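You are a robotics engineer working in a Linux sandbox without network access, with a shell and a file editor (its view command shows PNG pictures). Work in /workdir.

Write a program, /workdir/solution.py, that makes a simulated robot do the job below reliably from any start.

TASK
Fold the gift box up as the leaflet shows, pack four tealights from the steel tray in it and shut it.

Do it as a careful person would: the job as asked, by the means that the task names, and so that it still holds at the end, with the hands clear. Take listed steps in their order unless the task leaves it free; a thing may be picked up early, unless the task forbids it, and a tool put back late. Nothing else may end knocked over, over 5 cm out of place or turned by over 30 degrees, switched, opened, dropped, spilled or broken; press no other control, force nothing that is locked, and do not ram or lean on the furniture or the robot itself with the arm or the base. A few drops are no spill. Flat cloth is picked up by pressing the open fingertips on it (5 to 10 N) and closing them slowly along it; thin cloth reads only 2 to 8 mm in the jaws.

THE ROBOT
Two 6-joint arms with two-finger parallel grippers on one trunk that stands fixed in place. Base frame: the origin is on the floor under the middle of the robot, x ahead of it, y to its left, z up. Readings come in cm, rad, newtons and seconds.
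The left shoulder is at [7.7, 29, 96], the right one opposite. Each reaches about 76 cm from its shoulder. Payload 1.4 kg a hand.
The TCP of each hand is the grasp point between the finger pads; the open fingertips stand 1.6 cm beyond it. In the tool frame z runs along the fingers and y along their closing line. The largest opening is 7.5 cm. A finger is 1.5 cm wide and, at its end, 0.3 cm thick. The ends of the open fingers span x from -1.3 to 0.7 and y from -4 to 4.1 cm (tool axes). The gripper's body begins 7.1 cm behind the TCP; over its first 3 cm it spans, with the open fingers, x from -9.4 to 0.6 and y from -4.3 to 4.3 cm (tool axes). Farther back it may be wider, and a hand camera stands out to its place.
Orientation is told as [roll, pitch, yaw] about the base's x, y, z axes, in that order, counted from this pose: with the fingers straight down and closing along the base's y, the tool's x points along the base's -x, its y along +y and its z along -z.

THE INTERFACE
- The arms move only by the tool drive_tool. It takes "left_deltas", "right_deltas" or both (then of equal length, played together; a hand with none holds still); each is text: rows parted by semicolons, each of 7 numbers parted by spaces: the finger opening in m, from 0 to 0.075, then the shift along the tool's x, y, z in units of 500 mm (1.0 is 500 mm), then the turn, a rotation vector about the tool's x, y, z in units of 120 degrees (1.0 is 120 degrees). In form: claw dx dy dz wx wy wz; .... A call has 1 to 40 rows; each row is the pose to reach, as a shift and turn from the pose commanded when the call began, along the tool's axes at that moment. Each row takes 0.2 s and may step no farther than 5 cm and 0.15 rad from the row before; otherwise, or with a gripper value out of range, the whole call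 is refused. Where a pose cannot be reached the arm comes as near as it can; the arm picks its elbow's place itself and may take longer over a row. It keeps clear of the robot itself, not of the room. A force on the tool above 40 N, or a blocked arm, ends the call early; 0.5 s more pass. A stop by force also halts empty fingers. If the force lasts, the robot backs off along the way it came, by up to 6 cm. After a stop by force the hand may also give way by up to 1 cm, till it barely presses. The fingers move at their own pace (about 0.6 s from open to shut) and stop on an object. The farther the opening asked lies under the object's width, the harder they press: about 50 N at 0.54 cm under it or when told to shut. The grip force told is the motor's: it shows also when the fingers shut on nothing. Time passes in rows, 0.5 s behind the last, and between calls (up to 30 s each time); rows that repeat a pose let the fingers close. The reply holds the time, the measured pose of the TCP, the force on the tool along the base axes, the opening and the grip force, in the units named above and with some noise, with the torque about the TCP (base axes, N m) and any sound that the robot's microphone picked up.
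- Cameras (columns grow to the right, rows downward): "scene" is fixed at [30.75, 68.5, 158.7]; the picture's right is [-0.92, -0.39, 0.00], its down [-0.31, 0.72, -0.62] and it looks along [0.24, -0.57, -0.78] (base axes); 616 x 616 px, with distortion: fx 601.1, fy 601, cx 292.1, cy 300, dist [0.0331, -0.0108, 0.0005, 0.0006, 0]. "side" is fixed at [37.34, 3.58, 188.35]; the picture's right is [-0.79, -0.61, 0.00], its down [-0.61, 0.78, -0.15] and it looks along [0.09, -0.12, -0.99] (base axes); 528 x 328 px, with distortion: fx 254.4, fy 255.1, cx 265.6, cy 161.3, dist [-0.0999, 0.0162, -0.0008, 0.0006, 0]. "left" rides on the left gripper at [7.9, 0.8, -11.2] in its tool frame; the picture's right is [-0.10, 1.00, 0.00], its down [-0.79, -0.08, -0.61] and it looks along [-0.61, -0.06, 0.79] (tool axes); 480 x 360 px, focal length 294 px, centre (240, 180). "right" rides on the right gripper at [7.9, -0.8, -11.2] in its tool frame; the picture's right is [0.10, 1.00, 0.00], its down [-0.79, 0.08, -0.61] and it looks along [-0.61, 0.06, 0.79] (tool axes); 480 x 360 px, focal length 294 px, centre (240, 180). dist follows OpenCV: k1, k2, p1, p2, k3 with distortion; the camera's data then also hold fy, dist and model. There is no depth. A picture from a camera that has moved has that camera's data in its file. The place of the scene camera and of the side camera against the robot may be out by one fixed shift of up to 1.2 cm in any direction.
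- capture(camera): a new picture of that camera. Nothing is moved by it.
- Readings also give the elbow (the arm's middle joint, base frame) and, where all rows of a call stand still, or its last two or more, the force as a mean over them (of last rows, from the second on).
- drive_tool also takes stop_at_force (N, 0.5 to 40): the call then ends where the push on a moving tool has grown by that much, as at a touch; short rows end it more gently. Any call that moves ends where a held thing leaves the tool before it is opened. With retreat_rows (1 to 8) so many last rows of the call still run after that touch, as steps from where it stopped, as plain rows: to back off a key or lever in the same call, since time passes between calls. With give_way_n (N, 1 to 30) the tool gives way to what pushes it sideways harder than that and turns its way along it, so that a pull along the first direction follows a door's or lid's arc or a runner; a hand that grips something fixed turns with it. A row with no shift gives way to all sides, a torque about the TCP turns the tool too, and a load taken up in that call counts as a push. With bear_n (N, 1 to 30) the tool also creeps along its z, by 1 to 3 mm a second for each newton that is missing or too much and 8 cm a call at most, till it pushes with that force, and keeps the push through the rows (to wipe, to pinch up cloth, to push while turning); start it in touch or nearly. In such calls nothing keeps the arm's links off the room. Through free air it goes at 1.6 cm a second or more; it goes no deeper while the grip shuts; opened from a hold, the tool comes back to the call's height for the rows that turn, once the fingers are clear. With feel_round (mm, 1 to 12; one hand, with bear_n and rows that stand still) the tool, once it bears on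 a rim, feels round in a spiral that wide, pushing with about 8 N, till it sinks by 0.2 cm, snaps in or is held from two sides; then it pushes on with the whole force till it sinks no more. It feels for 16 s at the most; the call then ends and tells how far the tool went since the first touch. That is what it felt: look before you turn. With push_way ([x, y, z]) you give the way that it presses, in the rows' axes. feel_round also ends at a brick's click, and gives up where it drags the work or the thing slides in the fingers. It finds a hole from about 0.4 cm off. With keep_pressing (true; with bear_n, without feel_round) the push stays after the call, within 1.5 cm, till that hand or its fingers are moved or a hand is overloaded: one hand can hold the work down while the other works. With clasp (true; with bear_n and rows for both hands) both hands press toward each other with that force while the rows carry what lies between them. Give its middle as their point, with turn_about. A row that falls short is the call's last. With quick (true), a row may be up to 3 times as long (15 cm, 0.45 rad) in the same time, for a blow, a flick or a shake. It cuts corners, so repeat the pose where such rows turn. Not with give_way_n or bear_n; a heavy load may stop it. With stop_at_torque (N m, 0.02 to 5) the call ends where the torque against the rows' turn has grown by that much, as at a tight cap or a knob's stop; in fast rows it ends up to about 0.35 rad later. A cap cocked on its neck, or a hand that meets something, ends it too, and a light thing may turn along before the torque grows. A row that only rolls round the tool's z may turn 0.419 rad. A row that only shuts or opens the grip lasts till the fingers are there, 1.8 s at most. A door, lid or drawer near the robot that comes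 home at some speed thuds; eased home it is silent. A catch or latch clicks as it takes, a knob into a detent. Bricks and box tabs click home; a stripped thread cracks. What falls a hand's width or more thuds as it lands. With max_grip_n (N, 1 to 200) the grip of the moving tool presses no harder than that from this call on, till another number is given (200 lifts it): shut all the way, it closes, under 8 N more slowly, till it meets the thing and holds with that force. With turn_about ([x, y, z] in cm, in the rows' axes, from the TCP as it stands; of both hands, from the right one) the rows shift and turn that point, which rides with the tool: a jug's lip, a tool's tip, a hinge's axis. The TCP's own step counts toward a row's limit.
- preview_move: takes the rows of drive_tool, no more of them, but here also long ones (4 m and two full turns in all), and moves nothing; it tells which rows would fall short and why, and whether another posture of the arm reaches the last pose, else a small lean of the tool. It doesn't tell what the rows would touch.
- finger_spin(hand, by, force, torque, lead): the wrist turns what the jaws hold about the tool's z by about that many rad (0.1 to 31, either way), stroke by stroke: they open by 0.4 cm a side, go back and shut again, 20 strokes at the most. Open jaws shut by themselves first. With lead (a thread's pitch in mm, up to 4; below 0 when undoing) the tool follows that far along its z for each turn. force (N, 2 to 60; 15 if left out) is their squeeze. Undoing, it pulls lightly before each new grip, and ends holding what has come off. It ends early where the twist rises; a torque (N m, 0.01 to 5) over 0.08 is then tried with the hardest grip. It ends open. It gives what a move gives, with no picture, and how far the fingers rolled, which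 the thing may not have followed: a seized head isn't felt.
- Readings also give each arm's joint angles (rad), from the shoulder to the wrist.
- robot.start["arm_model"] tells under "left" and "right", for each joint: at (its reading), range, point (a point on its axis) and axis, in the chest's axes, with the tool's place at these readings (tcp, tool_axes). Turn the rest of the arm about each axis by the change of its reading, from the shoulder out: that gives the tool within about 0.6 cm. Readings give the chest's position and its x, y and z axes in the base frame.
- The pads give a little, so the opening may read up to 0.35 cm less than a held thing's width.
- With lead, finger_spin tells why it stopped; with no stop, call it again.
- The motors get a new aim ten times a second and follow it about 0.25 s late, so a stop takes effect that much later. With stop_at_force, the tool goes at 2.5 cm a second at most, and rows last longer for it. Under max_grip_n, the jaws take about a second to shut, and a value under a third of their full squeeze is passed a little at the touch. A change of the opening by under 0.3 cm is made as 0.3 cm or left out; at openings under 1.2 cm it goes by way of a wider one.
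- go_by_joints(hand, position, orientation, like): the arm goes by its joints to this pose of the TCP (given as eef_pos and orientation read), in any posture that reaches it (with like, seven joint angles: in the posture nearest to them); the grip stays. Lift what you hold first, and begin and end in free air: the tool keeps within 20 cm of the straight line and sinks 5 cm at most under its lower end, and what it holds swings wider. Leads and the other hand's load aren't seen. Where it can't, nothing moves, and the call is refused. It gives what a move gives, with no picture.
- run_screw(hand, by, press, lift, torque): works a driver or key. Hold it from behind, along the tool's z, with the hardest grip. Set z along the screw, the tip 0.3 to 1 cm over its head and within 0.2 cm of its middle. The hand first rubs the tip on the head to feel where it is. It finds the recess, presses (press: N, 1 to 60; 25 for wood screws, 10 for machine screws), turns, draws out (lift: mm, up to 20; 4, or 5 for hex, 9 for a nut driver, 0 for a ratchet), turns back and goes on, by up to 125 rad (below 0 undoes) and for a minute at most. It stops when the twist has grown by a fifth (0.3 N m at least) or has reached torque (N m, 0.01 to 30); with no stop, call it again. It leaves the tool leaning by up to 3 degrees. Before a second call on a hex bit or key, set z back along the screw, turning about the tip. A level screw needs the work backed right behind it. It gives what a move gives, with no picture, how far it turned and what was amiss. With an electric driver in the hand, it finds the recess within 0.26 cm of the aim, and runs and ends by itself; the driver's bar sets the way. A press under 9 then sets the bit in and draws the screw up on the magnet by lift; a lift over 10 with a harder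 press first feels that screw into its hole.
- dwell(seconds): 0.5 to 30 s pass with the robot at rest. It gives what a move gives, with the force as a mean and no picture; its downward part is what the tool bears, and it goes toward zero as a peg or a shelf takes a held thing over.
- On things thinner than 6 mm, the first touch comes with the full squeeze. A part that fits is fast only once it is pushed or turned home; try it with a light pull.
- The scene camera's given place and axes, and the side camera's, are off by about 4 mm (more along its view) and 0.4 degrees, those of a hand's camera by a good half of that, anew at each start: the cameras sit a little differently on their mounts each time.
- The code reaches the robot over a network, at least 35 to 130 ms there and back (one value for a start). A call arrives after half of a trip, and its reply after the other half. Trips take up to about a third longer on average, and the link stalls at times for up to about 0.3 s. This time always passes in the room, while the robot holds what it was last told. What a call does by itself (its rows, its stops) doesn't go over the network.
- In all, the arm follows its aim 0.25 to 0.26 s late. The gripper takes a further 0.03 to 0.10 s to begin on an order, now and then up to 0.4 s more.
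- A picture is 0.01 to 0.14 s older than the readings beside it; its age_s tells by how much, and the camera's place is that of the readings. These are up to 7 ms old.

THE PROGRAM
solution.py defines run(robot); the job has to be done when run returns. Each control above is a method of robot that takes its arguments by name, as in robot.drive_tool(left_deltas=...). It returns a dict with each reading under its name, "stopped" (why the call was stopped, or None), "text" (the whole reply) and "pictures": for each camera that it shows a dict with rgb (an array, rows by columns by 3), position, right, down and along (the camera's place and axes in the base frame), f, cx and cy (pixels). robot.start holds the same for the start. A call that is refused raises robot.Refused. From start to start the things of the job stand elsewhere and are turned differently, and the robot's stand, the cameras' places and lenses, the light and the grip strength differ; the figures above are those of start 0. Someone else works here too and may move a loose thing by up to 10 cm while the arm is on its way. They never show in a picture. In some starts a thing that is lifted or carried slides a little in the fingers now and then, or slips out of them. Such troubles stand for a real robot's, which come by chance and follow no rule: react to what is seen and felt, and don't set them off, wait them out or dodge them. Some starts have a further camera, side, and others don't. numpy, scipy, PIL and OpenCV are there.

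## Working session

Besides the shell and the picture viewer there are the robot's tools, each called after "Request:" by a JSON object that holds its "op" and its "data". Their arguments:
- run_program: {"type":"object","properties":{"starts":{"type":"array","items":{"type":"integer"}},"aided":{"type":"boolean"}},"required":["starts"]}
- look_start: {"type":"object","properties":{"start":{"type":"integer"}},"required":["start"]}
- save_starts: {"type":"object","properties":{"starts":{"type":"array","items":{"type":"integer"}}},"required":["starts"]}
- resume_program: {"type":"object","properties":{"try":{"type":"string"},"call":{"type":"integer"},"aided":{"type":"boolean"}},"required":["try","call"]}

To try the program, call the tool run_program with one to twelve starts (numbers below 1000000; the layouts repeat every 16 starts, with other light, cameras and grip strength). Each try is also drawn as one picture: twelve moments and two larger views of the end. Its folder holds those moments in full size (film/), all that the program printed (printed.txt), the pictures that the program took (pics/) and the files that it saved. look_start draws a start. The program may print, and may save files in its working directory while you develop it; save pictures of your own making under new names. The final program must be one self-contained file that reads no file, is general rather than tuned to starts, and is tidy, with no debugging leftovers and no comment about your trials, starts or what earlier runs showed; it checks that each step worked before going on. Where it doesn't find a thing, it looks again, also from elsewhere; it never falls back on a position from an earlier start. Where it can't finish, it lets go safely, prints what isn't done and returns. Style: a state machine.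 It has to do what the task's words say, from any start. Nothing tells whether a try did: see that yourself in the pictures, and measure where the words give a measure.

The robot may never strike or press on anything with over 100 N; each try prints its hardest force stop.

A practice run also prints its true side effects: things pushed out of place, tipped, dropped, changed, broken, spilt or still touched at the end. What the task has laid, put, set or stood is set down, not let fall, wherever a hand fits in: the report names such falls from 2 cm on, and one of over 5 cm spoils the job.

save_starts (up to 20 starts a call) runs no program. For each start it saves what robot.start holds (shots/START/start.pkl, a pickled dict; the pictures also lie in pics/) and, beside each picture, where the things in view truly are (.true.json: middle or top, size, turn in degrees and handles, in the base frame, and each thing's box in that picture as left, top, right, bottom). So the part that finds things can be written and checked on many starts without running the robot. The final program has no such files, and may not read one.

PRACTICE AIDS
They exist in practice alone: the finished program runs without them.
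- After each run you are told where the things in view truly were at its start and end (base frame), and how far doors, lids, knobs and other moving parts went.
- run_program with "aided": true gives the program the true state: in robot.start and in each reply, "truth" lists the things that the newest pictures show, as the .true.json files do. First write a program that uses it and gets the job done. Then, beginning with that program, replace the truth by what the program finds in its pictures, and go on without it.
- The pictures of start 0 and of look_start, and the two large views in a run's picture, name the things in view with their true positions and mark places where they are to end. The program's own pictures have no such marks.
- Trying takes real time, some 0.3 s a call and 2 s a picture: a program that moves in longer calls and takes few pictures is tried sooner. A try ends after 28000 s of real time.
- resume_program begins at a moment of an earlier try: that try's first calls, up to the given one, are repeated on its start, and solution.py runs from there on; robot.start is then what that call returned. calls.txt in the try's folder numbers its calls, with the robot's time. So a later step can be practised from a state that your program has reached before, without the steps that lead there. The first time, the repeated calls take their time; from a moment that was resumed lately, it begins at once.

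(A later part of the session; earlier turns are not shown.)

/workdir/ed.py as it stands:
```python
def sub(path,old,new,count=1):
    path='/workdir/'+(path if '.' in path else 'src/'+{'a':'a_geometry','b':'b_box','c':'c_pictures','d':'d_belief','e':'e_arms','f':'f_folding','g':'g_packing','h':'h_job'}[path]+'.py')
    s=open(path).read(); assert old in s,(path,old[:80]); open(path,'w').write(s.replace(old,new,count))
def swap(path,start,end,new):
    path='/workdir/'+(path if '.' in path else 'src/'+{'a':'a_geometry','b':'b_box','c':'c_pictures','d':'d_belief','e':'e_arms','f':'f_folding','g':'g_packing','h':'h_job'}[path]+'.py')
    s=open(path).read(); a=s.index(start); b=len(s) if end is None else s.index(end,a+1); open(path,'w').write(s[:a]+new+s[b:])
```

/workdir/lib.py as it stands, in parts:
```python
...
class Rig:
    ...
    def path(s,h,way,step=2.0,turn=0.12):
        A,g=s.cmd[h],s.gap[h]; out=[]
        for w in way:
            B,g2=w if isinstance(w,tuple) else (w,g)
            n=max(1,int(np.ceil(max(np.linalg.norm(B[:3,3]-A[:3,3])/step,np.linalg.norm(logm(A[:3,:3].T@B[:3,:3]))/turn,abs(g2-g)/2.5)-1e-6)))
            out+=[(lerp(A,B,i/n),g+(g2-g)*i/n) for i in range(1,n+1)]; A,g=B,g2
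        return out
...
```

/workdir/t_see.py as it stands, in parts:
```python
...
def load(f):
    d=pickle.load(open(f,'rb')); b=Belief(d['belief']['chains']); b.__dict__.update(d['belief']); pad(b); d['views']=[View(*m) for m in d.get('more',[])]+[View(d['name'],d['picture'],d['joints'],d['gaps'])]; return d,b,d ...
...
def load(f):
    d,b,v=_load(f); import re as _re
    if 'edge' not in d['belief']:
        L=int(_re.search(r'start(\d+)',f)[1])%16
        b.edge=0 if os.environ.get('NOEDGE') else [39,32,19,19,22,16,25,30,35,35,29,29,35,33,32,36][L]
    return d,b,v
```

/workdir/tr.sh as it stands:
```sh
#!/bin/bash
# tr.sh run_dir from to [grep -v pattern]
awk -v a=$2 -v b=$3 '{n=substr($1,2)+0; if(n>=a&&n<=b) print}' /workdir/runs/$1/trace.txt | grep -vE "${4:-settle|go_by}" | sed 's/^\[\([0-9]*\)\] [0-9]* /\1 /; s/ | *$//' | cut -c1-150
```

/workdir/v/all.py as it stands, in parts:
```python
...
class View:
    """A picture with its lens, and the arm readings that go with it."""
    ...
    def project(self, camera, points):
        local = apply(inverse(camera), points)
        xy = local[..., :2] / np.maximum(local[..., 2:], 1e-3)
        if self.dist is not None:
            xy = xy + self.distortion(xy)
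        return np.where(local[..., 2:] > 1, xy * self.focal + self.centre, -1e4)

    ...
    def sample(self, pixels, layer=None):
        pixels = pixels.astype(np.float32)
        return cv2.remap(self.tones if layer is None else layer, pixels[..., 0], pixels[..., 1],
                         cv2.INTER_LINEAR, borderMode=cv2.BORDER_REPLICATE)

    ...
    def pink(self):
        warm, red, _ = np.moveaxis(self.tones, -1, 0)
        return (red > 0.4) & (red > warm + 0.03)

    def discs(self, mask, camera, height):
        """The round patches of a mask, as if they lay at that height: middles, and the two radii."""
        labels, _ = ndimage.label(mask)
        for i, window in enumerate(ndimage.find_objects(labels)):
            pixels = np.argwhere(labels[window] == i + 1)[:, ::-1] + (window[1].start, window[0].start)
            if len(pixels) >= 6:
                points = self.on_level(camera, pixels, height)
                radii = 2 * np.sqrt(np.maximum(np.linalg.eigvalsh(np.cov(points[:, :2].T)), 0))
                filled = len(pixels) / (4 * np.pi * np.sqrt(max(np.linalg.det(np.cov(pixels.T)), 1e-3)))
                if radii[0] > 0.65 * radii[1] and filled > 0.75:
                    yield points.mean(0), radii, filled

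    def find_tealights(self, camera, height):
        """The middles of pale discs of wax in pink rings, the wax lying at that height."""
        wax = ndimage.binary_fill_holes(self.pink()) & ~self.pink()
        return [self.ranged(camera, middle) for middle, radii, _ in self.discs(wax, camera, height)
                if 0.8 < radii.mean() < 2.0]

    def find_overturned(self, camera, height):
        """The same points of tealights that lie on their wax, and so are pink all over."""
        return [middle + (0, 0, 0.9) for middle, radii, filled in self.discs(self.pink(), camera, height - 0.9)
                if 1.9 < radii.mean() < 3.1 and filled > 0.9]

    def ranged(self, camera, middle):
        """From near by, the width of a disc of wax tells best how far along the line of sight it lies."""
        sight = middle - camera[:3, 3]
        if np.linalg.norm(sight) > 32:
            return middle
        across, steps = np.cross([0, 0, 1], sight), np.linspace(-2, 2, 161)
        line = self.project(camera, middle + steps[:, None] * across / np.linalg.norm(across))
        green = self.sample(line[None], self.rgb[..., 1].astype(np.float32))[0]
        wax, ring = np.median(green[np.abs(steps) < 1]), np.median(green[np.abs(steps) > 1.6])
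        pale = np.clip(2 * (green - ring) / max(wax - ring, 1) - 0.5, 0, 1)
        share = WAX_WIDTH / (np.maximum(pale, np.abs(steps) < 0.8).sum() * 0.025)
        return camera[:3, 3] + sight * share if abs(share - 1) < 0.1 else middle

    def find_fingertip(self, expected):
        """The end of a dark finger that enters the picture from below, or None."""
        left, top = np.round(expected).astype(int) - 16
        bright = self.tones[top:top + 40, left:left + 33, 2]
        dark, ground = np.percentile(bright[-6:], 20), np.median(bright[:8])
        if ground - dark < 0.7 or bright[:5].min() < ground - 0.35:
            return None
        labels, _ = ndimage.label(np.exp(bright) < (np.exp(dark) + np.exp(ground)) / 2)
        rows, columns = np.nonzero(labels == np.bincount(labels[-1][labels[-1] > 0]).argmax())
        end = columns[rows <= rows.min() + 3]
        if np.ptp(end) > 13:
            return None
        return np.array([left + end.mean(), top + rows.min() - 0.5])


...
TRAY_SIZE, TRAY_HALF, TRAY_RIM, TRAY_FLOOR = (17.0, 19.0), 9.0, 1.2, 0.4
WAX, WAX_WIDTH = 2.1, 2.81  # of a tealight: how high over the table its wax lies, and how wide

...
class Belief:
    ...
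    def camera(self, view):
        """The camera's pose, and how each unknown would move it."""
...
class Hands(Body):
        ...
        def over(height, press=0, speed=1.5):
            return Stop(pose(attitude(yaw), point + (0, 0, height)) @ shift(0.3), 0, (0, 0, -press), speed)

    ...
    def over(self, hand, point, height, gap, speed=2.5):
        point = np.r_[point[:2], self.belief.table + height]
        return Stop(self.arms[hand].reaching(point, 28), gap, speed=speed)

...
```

Request:
{"op": "run_program", "data": {"starts": [49,50,52,58,54,60,61], "aided": true}}

```text
start 49: the program ran to its end; ended at 417 s after 259 calls; force stops 0; side effects: gift tray was pushed out of place; gift is still touched; picture: runs/118_start49/film.png
truly, at the start (base frame, cm): gift box middle [45.3, 37.7, 74.1], turned 176.0 degrees; tealight middle [41.4, -8.0, 75.4], turned -127.0 degrees; gift box inside top [45.3, 37.5, 74.3], turned 176.0 degrees; tealight middle [48.6, -13.4, 75.4], turned -87.0 degrees; tealight middle [36.5, -14.6, 75.4], turned -107.0 degrees; tealight middle [43.7, -20.0, 75.4], turned -67.0 degrees; steel tray middle [42.6, -14.0, 74.6], turned 53.0 degrees; gift box right lid wing middle [34.3, 16.4, 74.1], turned to 0.0 degrees (shut 90.0, open 0.0); gift box lid flap middle [43.2, 6.0, 74.1], turned to 0.0 degrees (shut 90.0, open 0.0); gift box right back ear middle [34.1, 27.4, 74.1], turned to 0.0 degrees (shut 90.0, open 0.0); gift box lid middle [43.9, 16.1, 74.1], turned to 0.0 degrees (shut 90.0, open 0.0); gift box back wall middle [44.6, 26.6, 74.1], turned to -0.0 degrees (shut 90.0, open 0.0); gift box right side middle [34.8, 38.4, 74.1], turned to 0.0 degrees (shut 90.0, open 0.0); gift box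 left lid wing middle [53.4, 15.1, 74.1], turned to 0.0 degrees (shut 90.0, open 0.0); gift box left back ear middle [55.1, 26.0, 74.1], turned to 0.0 degrees (shut 90.0, open 0.0); gift box right front ear middle [35.5, 49.6, 74.1], turned to -0.0 degrees (shut 90.0, open 0.0)
truly, at the end (base frame, cm): gift box middle [41.5, 6.3, 74.1], turned -180.0 degrees; tealight middle [38.6, -35.9, 75.4], turned -88.0 degrees; gift box inside top [41.5, 6.1, 74.3], turned -180.0 degrees; tealight middle [47.5, -36.1, 75.4], turned -50.0 degrees; tealight middle [38.5, -44.3, 75.4], turned -70.0 degrees; tealight middle [47.5, -44.3, 75.4], turned -30.0 degrees; gift box back wall middle [41.5, -4.8, 74.2], turned to 0.0 degrees (shut 90.0, open 0.0); gift box right back ear middle [32.6, -4.7, 76.5], turned to -16.6 degrees (shut 90.0, open 0.0); gift box right side middle [33.3, 6.2, 76.6], turned to 89.3 degrees (shut 90.0, open 0.0); gift box inner wall middle [41.4, 18.0, 80.9], turned to 1.5 degrees (shut 90.0, open 0.0); gift box wall top middle [41.4, 18.0, 78.2], turned to 37.8 degrees (shut 90.0, open 0.0); gift box front wall middle [41.4, 16.5, 76.0], turned to 50.7 degrees (shut 90.0, open 0.0); gift box right front ear middle [36.2, 14.7, 76.6], turned to 88.0 degrees (shut 90.0, open 0.0); gift box left side middle [49.5, 6.3, 76.6], turned to 91.9 degrees (shut 90.0, open 0.0); gift box left front ear middle [46.6, 14.2, 76.5], turned to 97.7 degrees (shut 90.0, open 0.0); gift box left back ear middle [51.2, -4.1, 76.6], turned to -37.1 degrees (shut 90.0, open 0.0)
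truly, parts that move: gift box right lid wing turns from 90 (shut) to 0 (open) degrees: 0 at the start, 0 to 0.1 on the way, 0 at the end; gift box lid flap turns from 90 (shut) to 0 (open) degrees: 0 at the start, 0 to 0 on the way, 0 at the end; gift box right back ear turns from 90 (shut) to 0 (open) degrees: 0 at the start, -36.1 to 0 on the way, -16.6 at the end; gift box lid turns from 90 (shut) to 0 (open) degrees: 0 at the start, 0 to 0 on the way, -0 at the end; gift box back wall turns from 90 (shut) to 0 (open) degrees: -0 at the start, -0.8 to 0.5 on the way, 0 at the end; gift box right side turns from 90 (shut) to 0 (open) degrees: 0 at the start, 0 to 150.3 on the way, 89.3 at the end; gift box left lid wing turns from 90 (shut) to 0 (open) degrees: 0 at the start, 0 to 0.1 on the way, 0.1 at the end; gift box left back ear turns from 90 (shut) to 0 (open) degrees: 0 at the start, -68.5 to 0.3 on the way, -37.1 at the end

start 50: the program ran to its end; ended at 405 s after 249 calls; force stops 0; side effects: gift tray was pushed out of place; gift is still touched; picture: runs/118_start50/film.png
truly, at the start (base frame, cm): gift box middle [32.5, 18.7, 74.1], turned 6.0 degrees; tealight middle [30.2, -35.4, 75.4], turned 116.0 degrees; gift box inside top [32.5, 18.9, 74.3], turned 6.0 degrees; tealight middle [38.9, -37.6, 75.4], turned 76.0 degrees; tealight middle [40.9, -29.6, 75.4], turned 96.0 degrees; tealight middle [32.2, -27.4, 75.4], turned 136.0 degrees; steel tray middle [35.5, -32.5, 74.6], turned -104.0 degrees; gift box inner wall middle [34.3, 2.3, 74.1], turned to 0.0 degrees (shut 90.0, open 0.0); gift box left front ear middle [23.3, 6.4, 74.1], turned to -0.0 degrees (shut 90.0, open 0.0); gift box wall top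 middle [34.0, 5.0, 74.1], turned to -0.0 degrees (shut 90.0, open 0.0); gift box front wall middle [33.7, 7.7, 74.1], turned to -0.0 degrees (shut 90.0, open 0.0); gift box right front ear middle [44.3, 8.7, 74.1], turned to -0.0 degrees (shut 90.0, open 0.0); gift box left side middle [22.0, 17.6, 74.1], turned to -0.0 degrees (shut 90.0, open 0.0); gift box right side middle [43.0, 19.9, 74.1], turned to 0.0 degrees (shut 90.0, open 0.0); leaflet middle [61.3, 8.7, 87.3], turned -106.0 degrees; gift box left back ear middle [20.8, 28.5, 74.1], turned to 0.0 degrees (shut 90.0, open 0.0)
truly, at the end (base frame, cm): gift box middle [38.8, -5.1, 74.1], turned -2.0 degrees; tealight middle [43.7, -35.1, 75.4], turned 109.0 degrees; gift box inside top [38.8, -5.0, 74.3], turned -2.0 degrees; tealight middle [43.5, -43.2, 75.4], turned 89.0 degrees; tealight middle [34.7, -34.8, 75.4], turned 148.0 degrees; tealight middle [34.5, -43.0, 75.4], turned 129.0 degrees; gift box back wall middle [39.2, 5.9, 74.1], turned to 0.0 degrees (shut 90.0, open 0.0); gift box left back ear middle [29.8, 6.0, 76.5], turned to -23.7 degrees (shut 90.0, open 0.0); gift box left side middle [30.5, -4.8, 76.6], turned to 87.4 degrees (shut 90.0, open 0.0); gift box inner wall middle [38.4, -16.5, 80.8], turned to 1.5 degrees (shut 90.0, open 0.0); gift box wall top middle [38.4, -16.8, 78.2], turned to 46.2 degrees (shut 90.0, open 0.0); gift box right side middle [46.8, -5.4, 76.6], turned to 91.9 degrees (shut 90.0, open 0.0); gift box front wall middle [38.4, -15.3, 76.0], turned to 49.7 degrees (shut 90.0, open 0.0); gift box right back ear middle [48.8, 5.1, 76.6], turned to -35.1 degrees (shut 90.0, open 0.0); gift box left front ear middle [33.1, -13.3, 76.7], turned to 88.7 degrees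 (shut 90.0, open 0.0); gift box right front ear middle [43.6, -13.4, 76.5], turned to 95.2 degrees (shut 90.0, open 0.0)
truly, parts that move: gift box inner wall turns from 90 (shut) to 0 (open) degrees: 0 at the start, 0 to 13.3 on the way, 1.5 at the end; gift box left front ear turns from 90 (shut) to 0 (open) degrees: -0 at the start, -49.2 to 152 on the way, 88.7 at the end; gift box wall top turns from 90 (shut) to 0 (open) degrees: -0 at the start, -0 to 83.1 on the way, 46.2 at the end; gift box front wall turns from 90 (shut) to 0 (open) degrees: -0 at the start, -0 to 90.7 on the way, 49.7 at the end; gift box right front ear turns from 90 (shut) to 0 (open) degrees: -0 at the start, -64.2 to 160.1 on the way, 95.2 at the end; gift box left side turns from 90 (shut) to 0 (open) degrees: -0 at the start, -0 to 154.2 on the way, 87.4 at the end; gift box right side turns from 90 (shut) to 0 (open) degrees: 0 at the start, 0 to 156.3 on the way, 91.9 at the end; gift box left back ear turns from 90 (shut) to 0 (open) degrees: 0 at the start, -49.7 to 2.3 on the way, -23.7 at the end

start 52: the program ran to its end; ended at 383 s after 241 calls; force stops 0; side effects: gift tray was pushed out of place; gift is still touched; picture: runs/118_start52/film.png
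truly, at the start (base frame, cm): gift box middle [36.0, 14.0, 74.1], turned -172.0 degrees; tealight middle [29.7, -34.6, 75.4], turned 81.0 degrees; gift box inside top [36.0, 13.8, 74.3], turned -172.0 degrees; tealight middle [41.8, -36.0, 75.4], turned 61.0 degrees; tealight middle [35.9, -29.2, 75.4], turned 101.0 degrees; tealight middle [35.6, -41.4, 75.4], turned 41.0 degrees; gift box right lid wing middle [29.5, -9.1, 74.1], turned to 0.0 degrees (shut 90.0, open 0.0); gift box right back ear middle [27.1, 1.6, 74.1], turned to 0.0 degrees (shut 90.0, open 0.0); gift box lid middle [39.0, -7.4, 74.1], turned to 0.0 degrees (shut 90.0, open 0.0); gift box back wall middle [37.5, 3.0, 74.1], turned to -0.0 degrees (shut 90.0, open 0.0); steel tray middle [35.7, -35.3, 74.6], turned -139.0 degrees; gift box right side middle [25.5, 12.5, 74.1], turned to 0.0 degrees (shut 90.0, open 0.0); gift box lid flap middle [40.4, -17.4, 74.1], turned to 0.0 degrees (shut 90.0, open 0.0); gift box left lid wing middle [48.5, -6.4, 74.1], turned to 0.0 degrees (shut 90.0, open 0.0); gift box left back ear middle [47.9, 4.5, 74.1], turned to 0.0 degrees (shut 90.0, open 0.0); gift box left side middle [46.4, 15.4, 74.1], turned to 0.0 degrees (shut 90.0, open 0.0)
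truly, at the end (base frame, cm): gift box middle [39.1, 7.1, 74.1], turned -177.0 degrees; tealight middle [35.0, -35.8, 75.4], turned 42.0 degrees; gift box inside top [39.1, 6.9, 74.3], turned -177.0 degrees; tealight middle [43.5, -44.8, 75.4], turned 22.0 degrees; tealight middle [43.3, -35.7, 75.4], turned 61.0 degrees; tealight middle [35.3, -44.9, 75.4], turned 2.0 degrees; gift box back wall middle [39.6, -4.0, 74.1], turned to 0.0 degrees (shut 90.0, open 0.0); gift box right back ear middle [30.5, -4.2, 76.5], turned to -19.4 degrees (shut 90.0, open 0.0); gift box inner wall middle [38.5, 18.7, 80.9], turned to 1.5 degrees (shut 90.0, open 0.0); gift box right side middle [30.8, 6.7, 76.6], turned to 87.4 degrees (shut 90.0, open 0.0); gift box wall top middle [38.5, 18.8, 78.2], turned to 40.8 degrees (shut 90.0, open 0.0); gift box front wall middle [38.6, 17.3, 76.0], turned to 50.3 degrees (shut 90.0, open 0.0); gift box left back ear middle [49.3, -2.9, 76.6], turned to -35.9 degrees (shut 90.0, open 0.0); gift box right front ear middle [33.3, 15.0, 76.7], turned to 92.4 degrees (shut 90.0, open 0.0); gift box left side middle [47.1, 7.5, 76.6], turned to 91.9 degrees (shut 90.0, open 0.0); gift box left front ear middle [43.8, 15.3, 76.5], turned to 97.0 degrees (shut 90.0, open 0.0)
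truly, parts that move: gift box right lid wing turns from 90 (shut) to 0 (open) degrees: 0 at the start, 0 to 0.1 on the way, 0.1 at the end; gift box right back ear turns from 90 (shut) to 0 (open) degrees: 0 at the start, -42.4 to 0.1 on the way, -19.4 at the end; gift box lid turns from 90 (shut) to 0 (open) degrees: 0 at the start, 0 to 0.1 on the way, -0 at the end; gift box back wall turns from 90 (shut) to 0 (open) degrees: -0 at the start, -0.8 to 0.2 on the way, 0 at the end; gift box right side turns from 90 (shut) to 0 (open) degrees: 0 at the start, 0 to 152 on the way, 87.4 at the end; gift box lid flap turns from 90 (shut) to 0 (open) degrees: 0 at the start, 0 to 0 on the way, 0 at the end; gift box left lid wing turns from 90 (shut) to 0 (open) degrees: 0 at the start, 0 to 0.1 on the way, 0.1 at the end; gift box left back ear turns from 90 (shut) to 0 (open) degrees: 0 at the start, -66.7 to 0 on the way, -35.9 at the end

start 58: the program ran to its end; ended at 415 s after 237 calls; force stops 0; side effects: gift tray was pushed out of place; gift is still touched; picture: runs/118_start58/film.png
truly, at the start (base frame, cm): gift box middle [42.3, 22.8, 74.1], turned -168.0 degrees; tealight middle [46.5, -35.2, 75.4], turned 78.0 degrees; gift box inside top [42.3, 22.6, 74.3], turned -168.0 degrees; tealight middle [37.7, -33.4, 75.4], turned 118.0 degrees; tealight middle [48.2, -27.2, 75.4], turned 98.0 degrees; tealight middle [39.4, -25.4, 75.4], turned 138.0 degrees; gift box right back ear middle [34.3, 9.8, 74.1], turned to 0.0 degrees (shut 90.0, open 0.0); gift box right lid wing middle [37.6, -0.7, 74.1], turned to 0.0 degrees (shut 90.0, open 0.0); gift box right side middle [32.0, 20.6, 74.1], turned to -0.0 degrees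 (shut 90.0, open 0.0); gift box back wall middle [44.7, 12.0, 74.1], turned to -0.0 degrees (shut 90.0, open 0.0); gift box lid middle [46.9, 1.7, 74.1], turned to 0.0 degrees (shut 90.0, open 0.0); steel tray middle [42.9, -30.3, 74.6], turned -102.0 degrees; gift box lid flap middle [49.0, -8.2, 74.1], turned to 0.0 degrees (shut 90.0, open 0.0); gift box left back ear middle [55.0, 14.3, 74.1], turned to 0.0 degrees (shut 90.0, open 0.0); gift box right front ear middle [29.6, 31.6, 74.1], turned to -0.0 degrees (shut 90.0, open 0.0); gift box left lid wing middle [56.3, 3.4, 74.1], turned to 0.0 degrees (shut 90.0, open 0.0)
truly, at the end (base frame, cm): gift box middle [39.0, 5.9, 74.1], turned -180.0 degrees; tealight middle [46.8, -43.5, 75.4], turned 88.0 degrees; gift box inside top [39.0, 5.7, 74.3], turned -180.0 degrees; tealight middle [37.8, -43.2, 75.4], turned 128.0 degrees; tealight middle [47.0, -35.3, 75.4], turned 109.0 degrees; tealight middle [38.0, -35.1, 75.4], turned 149.0 degrees; gift box back wall middle [39.0, -5.2, 74.1], turned to 0.0 degrees (shut 90.0, open 0.0); gift box right back ear middle [30.0, -5.0, 76.6], turned to -19.8 degrees (shut 90.0, open 0.0); gift box inner wall middle [39.0, 17.3, 80.9], turned to 1.5 degrees (shut 90.0, open 0.0); gift box right side middle [30.9, 5.9, 76.6], turned to 90.6 degrees (shut 90.0, open 0.0); gift box wall top middle [39.0, 17.6, 78.2], turned to 44.4 degrees (shut 90.0, open 0.0); gift box front wall middle [39.0, 16.1, 76.0], turned to 50.5 degrees (shut 90.0, open 0.0); gift box left back ear middle [48.7, -4.6, 76.6], turned to -34.8 degrees (shut 90.0, open 0.0); gift box right front ear middle [33.8, 14.2, 76.5], turned to 90.1 degrees (shut 90.0, open 0.0); gift box left front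 ear middle [44.2, 14.1, 76.5], turned to 92.4 degrees (shut 90.0, open 0.0); gift box left side middle [47.1, 5.9, 76.6], turned to 91.9 degrees (shut 90.0, open 0.0)
truly, parts that move: gift box right back ear turns from 90 (shut) to 0 (open) degrees: 0 at the start, -42.9 to 0.1 on the way, -19.8 at the end; gift box right lid wing turns from 90 (shut) to 0 (open) degrees: 0 at the start, 0 to 0 on the way, 0 at the end; gift box right side turns from 90 (shut) to 0 (open) degrees: -0 at the start, -0 to 152.2 on the way, 90.6 at the end; gift box back wall turns from 90 (shut) to 0 (open) degrees: -0 at the start, -0.2 to 0.9 on the way, 0 at the end; gift box lid turns from 90 (shut) to 0 (open) degrees: 0 at the start, -0.1 to 0 on the way, -0 at the end; gift box lid flap turns from 90 (shut) to 0 (open) degrees: 0 at the start, 0 to 0 on the way, 0 at the end; gift box left back ear turns from 90 (shut) to 0 (open) degrees: 0 at the start, -67.7 to 0.6 on the way, -34.8 at the end; gift box right front ear turns from 90 (shut) to 0 (open) degrees: -0 at the start, -42.4 to 152.1 on the way, 90.1 at the end

start 54: the program ran to its end; ended at 457 s after 279 calls; force stops 0; side effects: gift tray was pushed out of place; gift is still touched; picture: runs/118_start54/film.png
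truly, at the start (base frame, cm): gift box middle [38.6, 37.2, 74.1], turned -178.0 degrees; tealight middle [51.3, -12.0, 75.4], turned -28.0 degrees; gift box inside top [38.6, 37.0, 74.3], turned -178.0 degrees; tealight middle [42.3, -12.4, 75.4], turned -68.0 degrees; tealight middle [51.0, -3.8, 75.4], turned -48.0 degrees; tealight middle [42.0, -4.2, 75.4], turned -88.0 degrees; gift box right back ear middle [28.4, 25.9, 74.1], turned to 0.0 degrees (shut 90.0, open 0.0); gift box back wall middle [38.9, 26.1, 74.1], turned to -0.0 degrees (shut 90.0, open 0.0); gift box right lid wing middle [29.6, 15.0, 74.1], turned to 0.0 degrees (shut 90.0, open 0.0); gift box lid flap middle [39.5, 5.5, 74.1], turned to 0.0 degrees (shut 90.0, open 0.0); gift box lid middle [39.2, 15.6, 74.1], turned to 0.0 degrees (shut 90.0, open 0.0); gift box right side middle [28.0, 36.9, 74.1], turned to 0.0 degrees (shut 90.0, open 0.0); gift box left back ear middle [49.4, 26.5, 74.1], turned to 0.0 degrees (shut 90.0, open 0.0); steel tray middle [46.7, -8.1, 74.6], turned 92.0 degrees; gift box left lid wing middle [48.8, 15.5, 74.1], turned to 0.0 degrees (shut 90.0, open 0.0); gift box left side middle [49.2, 37.5, 74.1], turned to 0.0 degrees (shut 90.0, open 0.0)
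truly, at the end (base frame, cm): gift box middle [39.6, 6.4, 74.1], turned -180.0 degrees; gift box inside top [39.6, 6.2, 74.3], turned -180.0 degrees; tealight middle [41.7, -35.8, 75.4], turned -89.0 degrees; gift box back wall middle [39.6, -4.7, 74.1], turned to 0.0 degrees (shut 90.0, open 0.0); gift box right back ear middle [30.9, -4.6, 76.5], turned to -11.7 degrees (shut 90.0, open 0.0); gift box inner wall middle [39.5, 18.0, 80.9], turned to 1.5 degrees (shut 90.0, open 0.0); gift box right side middle [31.3, 6.3, 76.6], turned to 88.1 degrees (shut 90.0, open 0.0); gift box wall top middle [39.5, 18.1, 78.2], turned to 40.2 degrees (shut 90.0, open 0.0); gift box left back ear middle [49.0, -4.2, 76.6], turned to -29.1 degrees (shut 90.0, open 0.0); gift box left side middle [47.6, 6.4, 76.6], turned to 91.9 degrees (shut 90.0, open 0.0); gift box front wall middle [39.5, 16.6, 76.0], turned to 50.4 degrees (shut 90.0, open 0.0); gift box right front ear middle [34.2, 14.7, 76.6], turned to 89.6 degrees (shut 90.0, open 0.0); gift box left front ear middle [44.7, 14.5, 76.5], turned to 95.3 degrees (shut 90.0, open 0.0); gift box lid middle [39.7, -15.3, 74.2], turned to -0.0 degrees (shut 90.0, open 0.0); gift box right lid wing middle [30.1, -15.6, 74.2], turned to 0.0 degrees (shut 90.0, open 0.0); gift box left lid wing middle [49.3, -15.5, 74.2], turned to 0.0 degrees (shut 90.0, open 0.0)
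truly, parts that move: gift box right back ear turns from 90 (shut) to 0 (open) degrees: 0 at the start, -27.5 to 0.7 on the way, -11.7 at the end; gift box back wall turns from 90 (shut) to 0 (open) degrees: -0 at the start, -0.3 to 0.8 on the way, 0 at the end; gift box right lid wing turns from 90 (shut) to 0 (open) degrees: 0 at the start, 0 to 0 on the way, 0 at the end; gift box lid flap turns from 90 (shut) to 0 (open) degrees: 0 at the start, 0 to 0 on the way, 0 at the end; gift box lid turns from 90 (shut) to 0 (open) degrees: 0 at the start, 0 to 0 on the way, -0 at the end; gift box right side turns from 90 (shut) to 0 (open) degrees: 0 at the start, 0 to 147.6 on the way, 88.1 at the end; gift box left back ear turns from 90 (shut) to 0 (open) degrees: 0 at the start, -57.9 to 0 on the way, -29.1 at the end; gift box left lid wing turns from 90 (shut) to 0 (open) degrees: 0 at the start, 0 to 0 on the way, 0 at the end

start 60: the program ran to its end; ended at 95 s after 74 calls; force stops 0; side effects: gift tray was pushed out of place; picture: runs/118_start60/film.png
truly, at the start (base frame, cm): gift box middle [49.8, 35.0, 74.1], turned -169.0 degrees; tealight middle [51.5, -17.9, 75.4], turned -92.0 degrees; gift box inside top [49.9, 34.8, 74.3], turned -169.0 degrees; tealight middle [58.7, -14.0, 75.4], turned -112.0 degrees; tealight middle [47.3, -10.0, 75.4], turned -132.0 degrees; tealight middle [54.5, -6.1, 75.4], turned -152.0 degrees; gift box right back ear middle [41.6, 22.2, 74.1], turned to 0.0 degrees (shut 90.0, open 0.0); gift box right side middle [39.5, 33.0, 74.1], turned to 0.0 degrees (shut 90.0, open 0.0); gift box right lid wing middle [44.7, 11.6, 74.1], turned to 0.0 degrees (shut 90.0, open 0.0); gift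 box back wall middle [52.0, 24.1, 74.1], turned to -0.0 degrees (shut 90.0, open 0.0); gift box right front ear middle [37.3, 44.0, 74.1], turned to -0.0 degrees (shut 90.0, open 0.0); steel tray middle [53.0, -12.0, 74.6], turned 28.0 degrees; gift box lid middle [54.0, 13.8, 74.1], turned to 0.0 degrees (shut 90.0, open 0.0); gift box lid flap middle [55.9, 3.9, 74.1], turned to 0.0 degrees (shut 90.0, open 0.0); gift box front wall middle [47.7, 45.9, 74.1], turned to -0.0 degrees (shut 90.0, open 0.0); gift box wall top middle [47.2, 48.6, 74.1], turned to -0.0 degrees (shut 90.0, open 0.0)
truly, at the end (base frame, cm): gift box middle [49.8, 35.0, 74.1], turned -169.0 degrees; tealight middle [37.0, -18.6, 75.0], turned -173.0 degrees; gift box inside top [49.9, 34.8, 74.3], turned -169.0 degrees; tealight middle [48.9, -44.7, 75.4], turned -139.0 degrees; tealight middle [48.9, -35.7, 75.4], turned -180.0 degrees; tealight middle [40.7, -44.7, 75.4], turned -120.0 degrees; steel tray middle [44.8, -40.1, 74.6], turned 0.0 degrees; gift box right front ear middle [37.3, 44.0, 74.1], turned to -0.0 degrees (shut 90.0, open 0.0); gift box right side middle [39.5, 33.0, 74.1], turned to 0.0 degrees (shut 90.0, open 0.0); gift box lid flap middle [55.9, 3.9, 74.1], turned to 0.0 degrees (shut 90.0, open 0.0); gift box front wall middle [47.7, 45.9, 74.1], turned to -0.0 degrees (shut 90.0, open 0.0); gift box wall top middle [47.2, 48.6, 74.1], turned to -0.0 degrees (shut 90.0, open 0.0); gift box right lid wing middle [44.7, 11.6, 74.1], turned to 0.0 degrees (shut 90.0, open 0.0); gift box inner wall middle [46.7, 51.2, 74.1], turned to 0.0 degrees (shut 90.0, open 0.0); gift box right back ear middle [41.6, 22.2, 74.1], turned to 0.0 degrees (shut 90.0, open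 0.0); gift box lid middle [54.0, 13.8, 74.1], turned to 0.0 degrees (shut 90.0, open 0.0)
truly, parts that move: gift box right back ear turns from 90 (shut) to 0 (open) degrees: 0 at the start, 0 to 0 on the way, 0 at the end; gift box right side turns from 90 (shut) to 0 (open) degrees: 0 at the start, 0 to 0 on the way, 0 at the end; gift box right lid wing turns from 90 (shut) to 0 (open) degrees: 0 at the start, 0 to 0 on the way, 0 at the end; gift box back wall turns from 90 (shut) to 0 (open) degrees: -0 at the start, -0 to -0 on the way, -0 at the end; gift box right front ear turns from 90 (shut) to 0 (open) degrees: -0 at the start, -0 to -0 on the way, -0 at the end; gift box lid turns from 90 (shut) to 0 (open) degrees: 0 at the start, 0 to 0 on the way, 0 at the end; gift box lid flap turns from 90 (shut) to 0 (open) degrees: 0 at the start, 0 to 0 on the way, 0 at the end; gift box front wall turns from 90 (shut) to 0 (open) degrees: -0 at the start, -0 to -0 on the way, -0 at the end

start 61: the program ran to its end; ended at 79 s after 61 calls; force stops 0; side effects: gift tray was pushed out of place; gift lamp was dropped, not set down; tealight was let fall 14 cm into its place; picture: runs/118_start61/film.png
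truly, at the start (base frame, cm): gift box middle [47.4, 37.1, 74.1], turned 19.0 degrees; tealight middle [54.9, -5.4, 75.4], turned 42.0 degrees; gift box inside top [47.4, 37.3, 74.3], turned 19.0 degrees; tealight middle [44.3, -11.3, 75.4], turned -18.0 degrees; tealight middle [47.1, -2.8, 75.4], turned 22.0 degrees; tealight middle [52.1, -13.9, 75.4], turned 2.0 degrees; gift box left front ear middle [41.1, 23.0, 74.1], turned to -0.0 degrees (shut 90.0, open 0.0); gift box left side middle [37.4, 33.7, 74.1], turned to 0.0 degrees (shut 90.0, open 0.0); gift box front wall middle [51.0, 26.6, 74.1], turned to -0.0 degrees (shut 90.0, open 0.0); gift box wall top middle [51.9, 24.0, 74.1], turned to -0.0 degrees (shut 90.0, open 0.0); gift box inner wall middle [52.8, 21.5, 74.1], turned to 0.0 degrees (shut 90.0, open 0.0); gift box left back ear middle [33.9, 44.1, 74.1], turned to 0.0 degrees (shut 90.0, open 0.0); gift box back wall middle [43.8, 47.6, 74.1], turned to -0.0 degrees (shut 90.0, open 0.0); gift box right front ear middle [61.1, 29.9, 74.1], turned to -0.0 degrees (shut 90.0, open 0.0); gift box right side middle [57.4, 40.5, 74.1], turned to 0.0 degrees (shut 90.0, open 0.0); gift box left lid wing middle [31.3, 54.8, 74.1], turned to 0.0 degrees (shut 90.0, open 0.0)
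truly, at the end (base frame, cm): gift box middle [47.4, 37.1, 74.1], turned 19.0 degrees; tealight middle [44.0, -8.3, 75.0], turned -30.0 degrees; gift box inside top [47.4, 37.3, 74.3], turned 19.0 degrees; tealight middle [40.6, -43.9, 75.4], turned 0.0 degrees; tealight middle [48.8, -43.9, 75.4], turned 21.0 degrees; tealight middle [48.6, -34.9, 75.4], turned 60.0 degrees; gift box left back ear middle [33.9, 44.1, 74.1], turned to 0.0 degrees (shut 90.0, open 0.0); gift box left side middle [37.4, 33.7, 74.1], turned to 0.0 degrees (shut 90.0, open 0.0); gift box left lid wing middle [31.3, 54.8, 74.1], turned to 0.0 degrees (shut 90.0, open 0.0); gift box back wall middle [43.8, 47.6, 74.1], turned to -0.0 degrees (shut 90.0, open 0.0); gift box lid middle [40.4, 57.5, 74.1], turned to 0.0 degrees (shut 90.0, open 0.0); gift box left front ear middle [41.1, 23.0, 74.1], turned to -0.0 degrees (shut 90.0, open 0.0); steel tray middle [44.6, -39.5, 74.6], turned -180.0 degrees; gift box right back ear middle [53.8, 50.9, 74.1], turned to 0.0 degrees (shut 90.0, open 0.0); gift box lid flap middle [37.2, 67.1, 74.1], turned to 0.0 degrees (shut 90.0, open 0.0); gift box front wall middle [51.0, 26.6, 74.1], turned to -0.0 degrees (shut 90.0, open 0.0)
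truly, parts that move: gift box left front ear turns from 90 (shut) to 0 (open) degrees: -0 at the start, -0 to -0 on the way, -0 at the end; gift box left side turns from 90 (shut) to 0 (open) degrees: 0 at the start, 0 to 0 on the way, 0 at the end; gift box front wall turns from 90 (shut) to 0 (open) degrees: -0 at the start, -0 to -0 on the way, -0 at the end; gift box wall top turns from 90 (shut) to 0 (open) degrees: -0 at the start, -0 to -0 on the way, -0 at the end; gift box inner wall turns from 90 (shut) to 0 (open) degrees: 0 at the start, 0 to 0 on the way, 0 at the end; gift box left back ear turns from 90 (shut) to 0 (open) degrees: 0 at the start, 0 to 0 on the way, 0 at the end; gift box back wall turns from 90 (shut) to 0 (open) degrees: -0 at the start, -0 to -0 on the way, -0 at the end; gift box right front ear turns from 90 (shut) to 0 (open) degrees: -0 at the start, -0 to -0 on the way, -0 at the end
```

```bash
cd /workdir; for s in 49 50 52 58 54; do echo -n "$s: "; grep -c "== raise_front_wall" runs/118_start$s/log.txt; grep lift_front runs/118_start$s/trace.txt | grep -o "| fr=[^|]*" | tr '\n' ' '; echo; done; for s in 60 61; do sed -n '/spare_t/,$p' runs/118_start$s/log.txt | grep -v '^  File\|^    ' | cut -c1-250; done
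```

```text
49: 3
| fr=10 in=8 rim=9 | fr=1 in=1 rim=1 | fr=11 in=5 rim=6 | fr=32 in=7 rim=8 | fr=14 in=1 rim=1 
50: 3
| fr=11 in=9 rim=10 | fr=1 in=1 rim=1 | fr=12 in=6 rim=7 | fr=33 in=7 rim=8 | fr=15 in=1 rim=1 
52: 3
| fr=11 in=9 rim=10  | fr=1 in=1 rim=1 | fr=12 in=5 rim=6 | fr=30 in=7 rim=8 | fr=13 in=1 rim=1 
58: 3
| fr=11 in=9 rim=10  | fr=1 in=1 rim=1 | fr=11 in=5 rim=6 | fr=30 in=7 rim=8  | fr=13 in=1 rim=1  
54: 3
| fr=10 in=9 rim=10 | fr=1 in=1 rim=1 | fr=12 in=5 rim=6 | fr=33 in=7 rim=8 | fr=15 in=1 rim=1 
[31] spare_tealight lights 4/4 0.0,0.2 -0.0,0.2 0.1,0.2 0.1,0.2
[33] take_tealight lights 3/4 -0.0,0.2 0.1,0.2 0.2,0.2
[35] take_tealight lights 3/4 -0.1,0.4 0.1,0.4 0.1,0.4
passed [([44.2, -11.5, 90.6], 177), ([48.9, -44.7, 75.4], 0), ([48.9, -35.7, 75.4], 0), ([40.7, -44.7, 75.4], 0)] [('left', 4.72, 11.1), ('right', 7.45, 0.0)]
stood [([39.4, -13.2, 75.0], 180), ([48.9, -44.7, 75.4], 0), ([48.9, -35.7, 75.4], 0), ([40.7, -44.7, 75.4], 0)] [('left', 6.23, 0.1), ('right', 6.95, 0.0)]
[61]  lights 1/4 0.1,0.4
True [array([ 39.49, -12.84,  76.37])]
[63] take_tealight lights 1/4 0.0,0.8
[65] take_tealight lights 1/4 -0.5,0.5
[67] take_tealight lights 1/4 -0.7,1.5
[69] take_tealight lights 1/4 -0.9,1.6
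taken [([37.0, -18.6, 75.0], 180), ([48.9, -44.7, 75.4], 0), ([48.9, -35.7, 75.4], 0), ([40.7, -44.7, 75.4], 0)] [('left', 6.23, 0.0), ('right', 4.25, 12.1)]
   [74] turn_tealight_over !! ['stopped in row 3 (right hand): the held thing left the tool']
Traceback (most recent call last):
dev.Stopped: stopped in row 3 (right hand): the held thing left the tool; the commanded pose is now the measured one
[30] spare_tealight lights 4/4 -0.2,-0.2 -0.2,-0.2 -0.2,-0.1 -0.2,-0.1
[32] take_tealight lights 3/4 -0.0,-0.0 -0.0,0.0 0.5,0.0
[34] take_tealight lights 3/4 -0.3,0.2 -0.1,0.1 -0.3,0.3
   [45] turn_tealight_over/grip !! ['heard: thud', 'stopped in row 1 (left hand): the held thing left the tool']
passed [([44.0, -8.3, 75.0], 0), ([40.6, -43.9, 75.4], 0), ([48.8, -43.9, 75.4], 0), ([48.6, -34.9, 75.4], 0)] [('left', 0.0, 1.3), ('right', 7.48, 0.1)]
stood [([44.0, -8.3, 75.0], 0), ([40.6, -43.9, 75.4], 0), ([48.8, -43.9, 75.4], 0), ([48.6, -34.9, 75.4], 0)] [('left', 6.19, 0.1), ('right', 6.97, 0.1)]
[61]  lights 0/4
[61]  lights 2/4 -0.3,-0.2 -0.5,-0.4
False []
Traceback (most recent call last):
IndexError: list index out of range
```

```bash
cd /workdir && ./tr.sh 118_start60 30 74 "go_by" | cut -c1-90 | sed 's/turn_tealight_over/TTO/'; ls runs/118_start60/pics | tail -14 | tr '\n' ' ';  ls runs/118_start61/pics | tail -8 | tr '\n' ' '
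```

```text
30 spare_tealight/approach r 22.0,65.3,20.1 err -0.0,0.0,-0.1 g7.0 N0 F3
32 take_tealight r 28.1,65.7,10.5 err 0.7,-0.2,-0.2 g6.7 N0 F4
34 take_tealight r 24.8,66.7,4.8 err 0.4,-0.2,-0.5 g6.7 N0 F4
36 take_tealight r 22.8,67.4,1.1 err 0.3,-0.0,0.0 g6.7 N0 F3
37 take_tealight/settle r 22.2,67.6,1.2 err -0.3,0.2,0.2 g6.7 N0 F4
38 take_tealight/settle r 22.3,67.7,1.2 err -0.2,0.2,0.2 g6.7 N0 F1
39 take_tealight/grip r 22.6,67.5,1.1 err 0.1,0.0,0.0 g4.8 N11 F2
40 TTO r 14.3,44.8,15.0 err 0.3,-0.1,-0.6 g4.8 N11 F7
41 TTO/settle r 14.1,44.9,15.3 err 0.1,-0.0,-0.3 g4.8 N11 F3
42 TTO/settle r 13.9,44.9,15.9 err -0.1,-0.0,0.3 g4.8 N11 F3
44 TTO l 13.5,45.6,16.5 err -0.0,-0.1,0.5 g7.5 N0 F4
45 TTO/settle l 13.4,45.7,15.8 err -0.1,0.1,-0.1 g7.5 N0 F5
46 TTO/grip l 13.3,45.9,16.1 err -0.3,0.2,0.1 g4.7 N11 F4
47 TTO/grip r 13.8,45.0,16.0 err -0.2,0.0,0.5 g7.5 N0 F3
48 TTO r 15.1,52.6,18.4 err -0.3,0.3,0.1 g7.5 N0 F5
50 TTO l 14.2,46.2,16.4 err 0.2,0.9,0.4 g4.7 N11 F9
52 carry_tealight l 19.9,46.1,7.1 err 0.6,-0.2,-0.9 g4.7 N11 F9
53 stand_tealight l 19.6,45.9,3.5 err 0.3,-0.4,0.1 g4.7 N11 F1
54 stand_tealight/settle l 19.4,46.3,3.4 err 0.1,-0.0,-0.0 g4.7 N12 F5
55 stand_tealight l 19.4,46.4,0.7 err 0.1,0.1,0.3 g4.7 N11 F2
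56 stand_tealight/grip l 19.3,46.5,0.6 err 0.0,0.2,0.2 g6.2 N0 F2
57 stand_tealight l 19.3,46.2,10.7 err -0.0,-0.1,-0.3 g6.2 N0 F2
60 approach r 25.3,47.8,22.0 err 0.0,-0.1,-0.0 g7.0 N0 F4
62 take_tealight r 26.2,46.9,9.9 err 1.9,0.5,-0.6 g6.7 N0 F4
64 take_tealight r 21.9,45.4,4.7 err 0.6,0.2,-0.0 g6.7 N0 F4
66 take_tealight r 26.4,45.8,10.5 err -0.3,-0.2,0.0 g6.7 N0 F3
68 take_tealight r 25.2,47.4,4.7 err 0.4,0.1,0.0 g6.7 N0 F2
70 take_tealight r 23.9,48.8,0.7 err 0.4,0.0,-0.0 g6.7 N0 F3
71 take_tealight/settle r 23.2,48.7,0.8 err -0.3,-0.1,0.1 g6.7 N0 F2
72 take_tealight/settle r 23.4,48.7,0.7 err -0.1,-0.0,-0.0 g6.7 N0 F1
73 take_tealight/grip r 23.7,48.9,0.7 err 0.2,0.1,-0.0 g4.2 N12 F2
74 TTO r 23.3,48.7,7.1 err 9.4,3.8,-8.4 g1.4 N0 F1
040_right.json 040_right.png 060_left.json 060_left.png 072_right.json 072_right.png 075_right.json 075_right.png 077_right.json 077_right.png 079_right.json 079_right.png 082_right.json 082_right.png 036_right.json 036_right.png 039_right.json 039_right.png 059_left.json 059_left.png 072_right.json 072_right.png 
```

```bash
cd /workdir && ./tr.sh 118_start61 33 47 "go_by" | cut -c1-90 | sed 's/turn_tealight_over/TTO/'; python - <<'E'
import pickle,cv2,numpy as np,glob
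ims=[cv2.imread(p) for p in ('runs/118_start60/pics/060_left.png','runs/118_start60/pics/077_right.png','runs/118_start60/pics/082_right.png')]
f=sorted(glob.glob('runs/118_start61/film/*')); print([x[-14:] for x in f]); f0=sorted(glob.glob('runs/118_start60/film/*'))
im2=[cv2.resize(cv2.imread(p),(480,360)) for p in (f[6],f[7],f0[6])]
cv2.imwrite('v/a.png',np.vstack([np.hstack(ims),np.hstack(im2)]))
E
```

```text
33 take_tealight r -32.1,-64.4,4.8 err -0.7,0.6,-0.4 g6.7 N0 F4
35 take_tealight r -30.1,-65.6,0.9 err -0.4,0.0,-0.2 g6.7 N0 F5
36 take_tealight/settle r -29.6,-65.7,1.1 err 0.0,-0.1,0.0 g6.7 N0 F2
37 take_tealight/grip r -29.6,-65.7,1.1 err 0.0,-0.1,0.0 g4.8 N12 F2
38 TTO r -18.3,-44.9,14.8 err -0.6,0.3,-0.7 g4.8 N12 F6
39 TTO/settle r -17.5,-45.4,15.7 err 0.3,-0.1,0.2 g4.8 N12 F4
40 TTO/settle r -17.8,-45.3,15.4 err -0.1,-0.0,-0.1 g4.8 N12 F2
42 TTO l -17.3,-46.1,16.4 err 0.2,-0.0,0.5 g7.5 N0 F4
43 TTO/settle l -17.4,-46.0,16.0 err 0.1,0.0,0.0 g7.5 N0 F4
44 TTO/grip l -17.5,-46.0,15.5 err 0.1,0.0,-0.4 g4.7 N11 F4
45 TTO/grip r -17.8,-45.3,15.3 err -0.1,-0.0,-0.3 g7.5 N0 F1
46 TTO/grip r -17.9,-45.4,15.4 err -0.1,-0.1,-0.2 g7.5 N0 F1
47 TTO r -19.8,-52.8,18.3 err 0.4,-0.4,0.0 g7.5 N0 F5
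['film/00_0s.png', 'film/01_3s.png', 'film/02_9s.png', 'ilm/03_23s.png', 'ilm/04_30s.png', 'ilm/05_36s.png', 'ilm/06_48s.png', 'ilm/07_54s.png', 'ilm/08_59s.png', 'ilm/09_72s.png', 'ilm/10_78s.png', 'ilm/11_79s.png']
```

View /workdir/v/a.png

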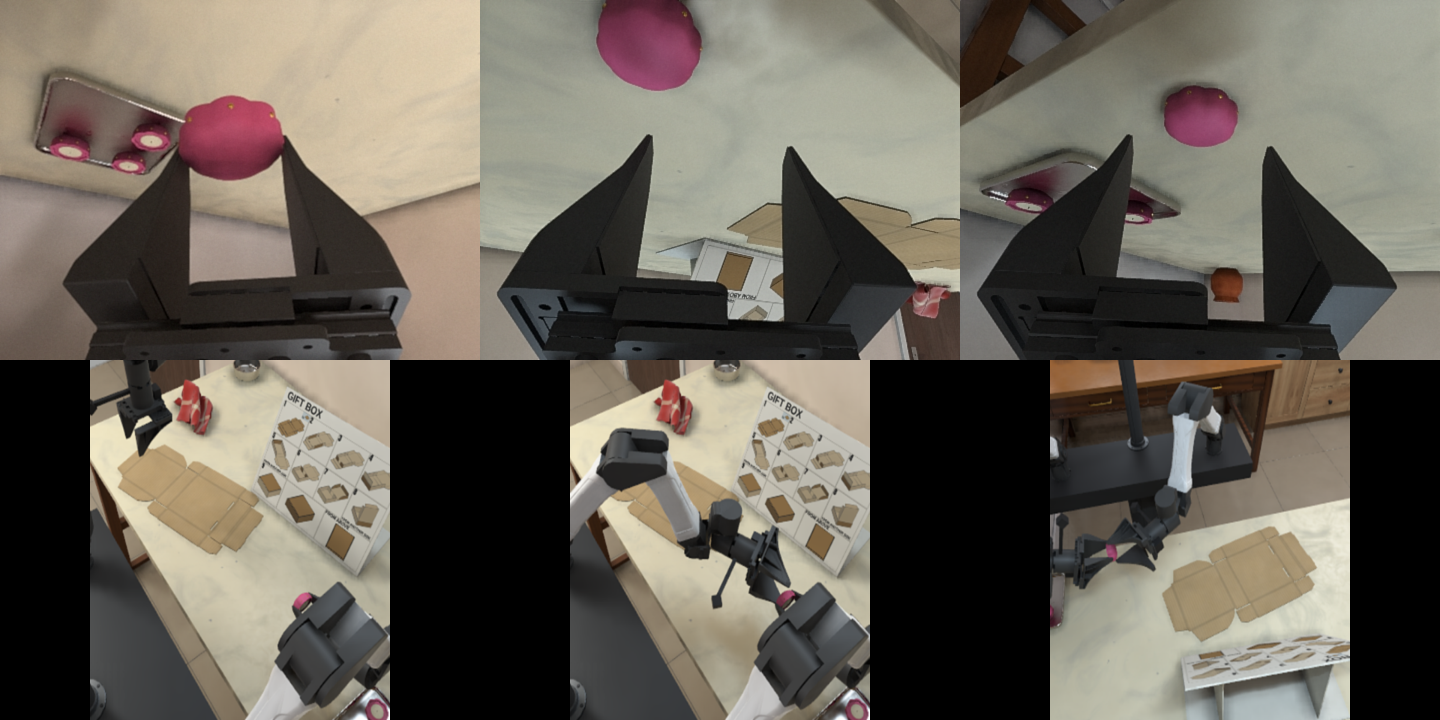

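```bash
cd /workdir && python - <<'E'
from ed import *
swap('c','    def find_overturned(','    def ranged(','''    def find_overturned(self, camera, height):
        """The same points of tealights that lie on their wax, and so are pink all over."""
        middles = [middle for middle, radii, filled in self.discs(self.pink(), camera, height - 1.2)
                   if 1.9 < radii[0] < 2.9 and filled > 0.9]
        return [self.ranged(camera, middle, BOWL_WIDTH) + (0, 0, 1.2) for middle in middles]

''')
swap('c','    def ranged(','    def find_fingertip(','''    def ranged(self, camera, middle, width):
        """From near by, the width of a disc tells best how far along the line of sight it lies."""
        sight = middle - camera[:3, 3]
        if np.linalg.norm(sight) > 32:
            return middle
        across, steps = np.cross([0, 0, 1], sight), np.linspace(-0.7, 0.7, 161)
        line = self.project(camera, middle + width * steps[:, None] * across / np.linalg.norm(across))
        green = self.sample(line[None], self.rgb[..., 1].astype(np.float32))[0]
        disc, around = np.median(green[np.abs(steps) < 0.36]), np.median(green[np.abs(steps) > 0.57])
        within = np.clip(2 * (green - around) / (disc - around or 1) - 0.5, 0, 1)
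        share = 1 / (1.4 * np.maximum(within, np.abs(steps) < 0.28).mean())
        return camera[:3, 3] + sight * share if abs(share - 1) < 0.1 else middle

''')
sub('c','self.ranged(camera, middle) for','self.ranged(camera, middle, WAX_WIDTH) for')
sub('c','WAX, WAX_WIDTH = 2.1, 2.81  # of a tealight: how high over the table its wax lies, and how wide','WAX = 2.1  # how high over the table the wax of a tealight lies\nWAX_WIDTH, BOWL_WIDTH = 2.81, 4.8')
sub('c','if radii[0] > 0.65 * radii[1] and filled > 0.75:','if radii[0] > 0.6 * radii[1] and filled > 0.75:')
E
cat > t_over.py <<'E'
import glob,pickle,sys
sys.path.insert(0,'/workdir'); import dev; from dev import *
for p in sorted(glob.glob('runs/11[78]_start[46][90]/looks/lights*.pkl')):
    d=pickle.load(open(p,'rb')); v=View(d['name'],d['picture'],None,None); h=d['height'] or d['table']+WAX
    O=v.find_overturned(d['camera'],h); T=[np.array(l['centre']) for l in d['lights'] if l.get('tilt',0)>20]
    if O and int(p[-7:-4])<716:
        m,r,f=next(iter(x for x in v.discs(v.pink(),d['camera'],h-1.2) if x[2]>.9))
        print(p[9:16],p[-7:-4],[(o-T[0]).round(1) for o in O],'plain',(m-T[0]).round(1),r.round(2),round(f,2),'dist',np.linalg.norm(m-d['camera'][:3,3]).round())
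E=[];n=0
for p in sorted(glob.glob('runs/117_start*/looks/lights*.pkl')):
    d=pickle.load(open(p,'rb')); v=View(d['name'],d['picture'],None,None); h=d['height'] or d['table']+WAX
    L=v.find_tealights(d['camera'],h); n+=len(L)
    if 'start49' not in p and v.find_overturned(d['camera'],h): print('false',p)
    E+=[min(np.linalg.norm((l-t['centre'])[:2]) for t in d['lights']) for l in L if np.linalg.norm(l-d['camera'][:3,3])<25 and d['lights']]
print(n,np.percentile(E,[50,90,99]))
E
python t_over.py
```

```text
start49 676 [array([-0.1,  0.2,  0.6])] plain [-0.1  0.2 -0.6] [2.64 3.05] 0.97 dist 39.0
start49 697 [array([-0.3,  0.2,  0.6])] plain [-0.3  0.2 -0.6] [2.5 3. ] 1.0 dist 39.0
start49 703 [array([ 0.6, -0.3,  0.6])] plain [ 0.6 -0.3 -0.6] [2.52 3.39] 0.98 dist 43.0
start49 712 [array([ 0.3, -0.1,  0.6])] plain [ 0.3 -0.1 -0.6] [2.5  3.01] 1.0 dist 36.0
start60 061 [array([0.2, 0.4, 1.4])] plain [0.2 0.4 0.2] [2.37 2.53] 1.0 dist 37.0
start60 063 [array([-0.6,  0.5,  2.3])] plain [0.3 1.  0.2] [2.46 3.1 ] 0.99 dist 26.0
start60 065 [array([-0.5,  0.5,  1.6])] plain [-0.3  0.5  0.2] [2.42 2.82] 0.99 dist 16.0
start60 067 [array([-1.4,  1.9,  2.5])] plain [-0.5  1.3  0.2] [2.4  2.96] 0.99 dist 25.0
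start60 069 [array([-1. ,  1.6,  1.7])] plain [-0.6  1.3  0.2] [2.39 3.14] 0.99 dist 19.0
541 [0.4  0.8  1.21]
```

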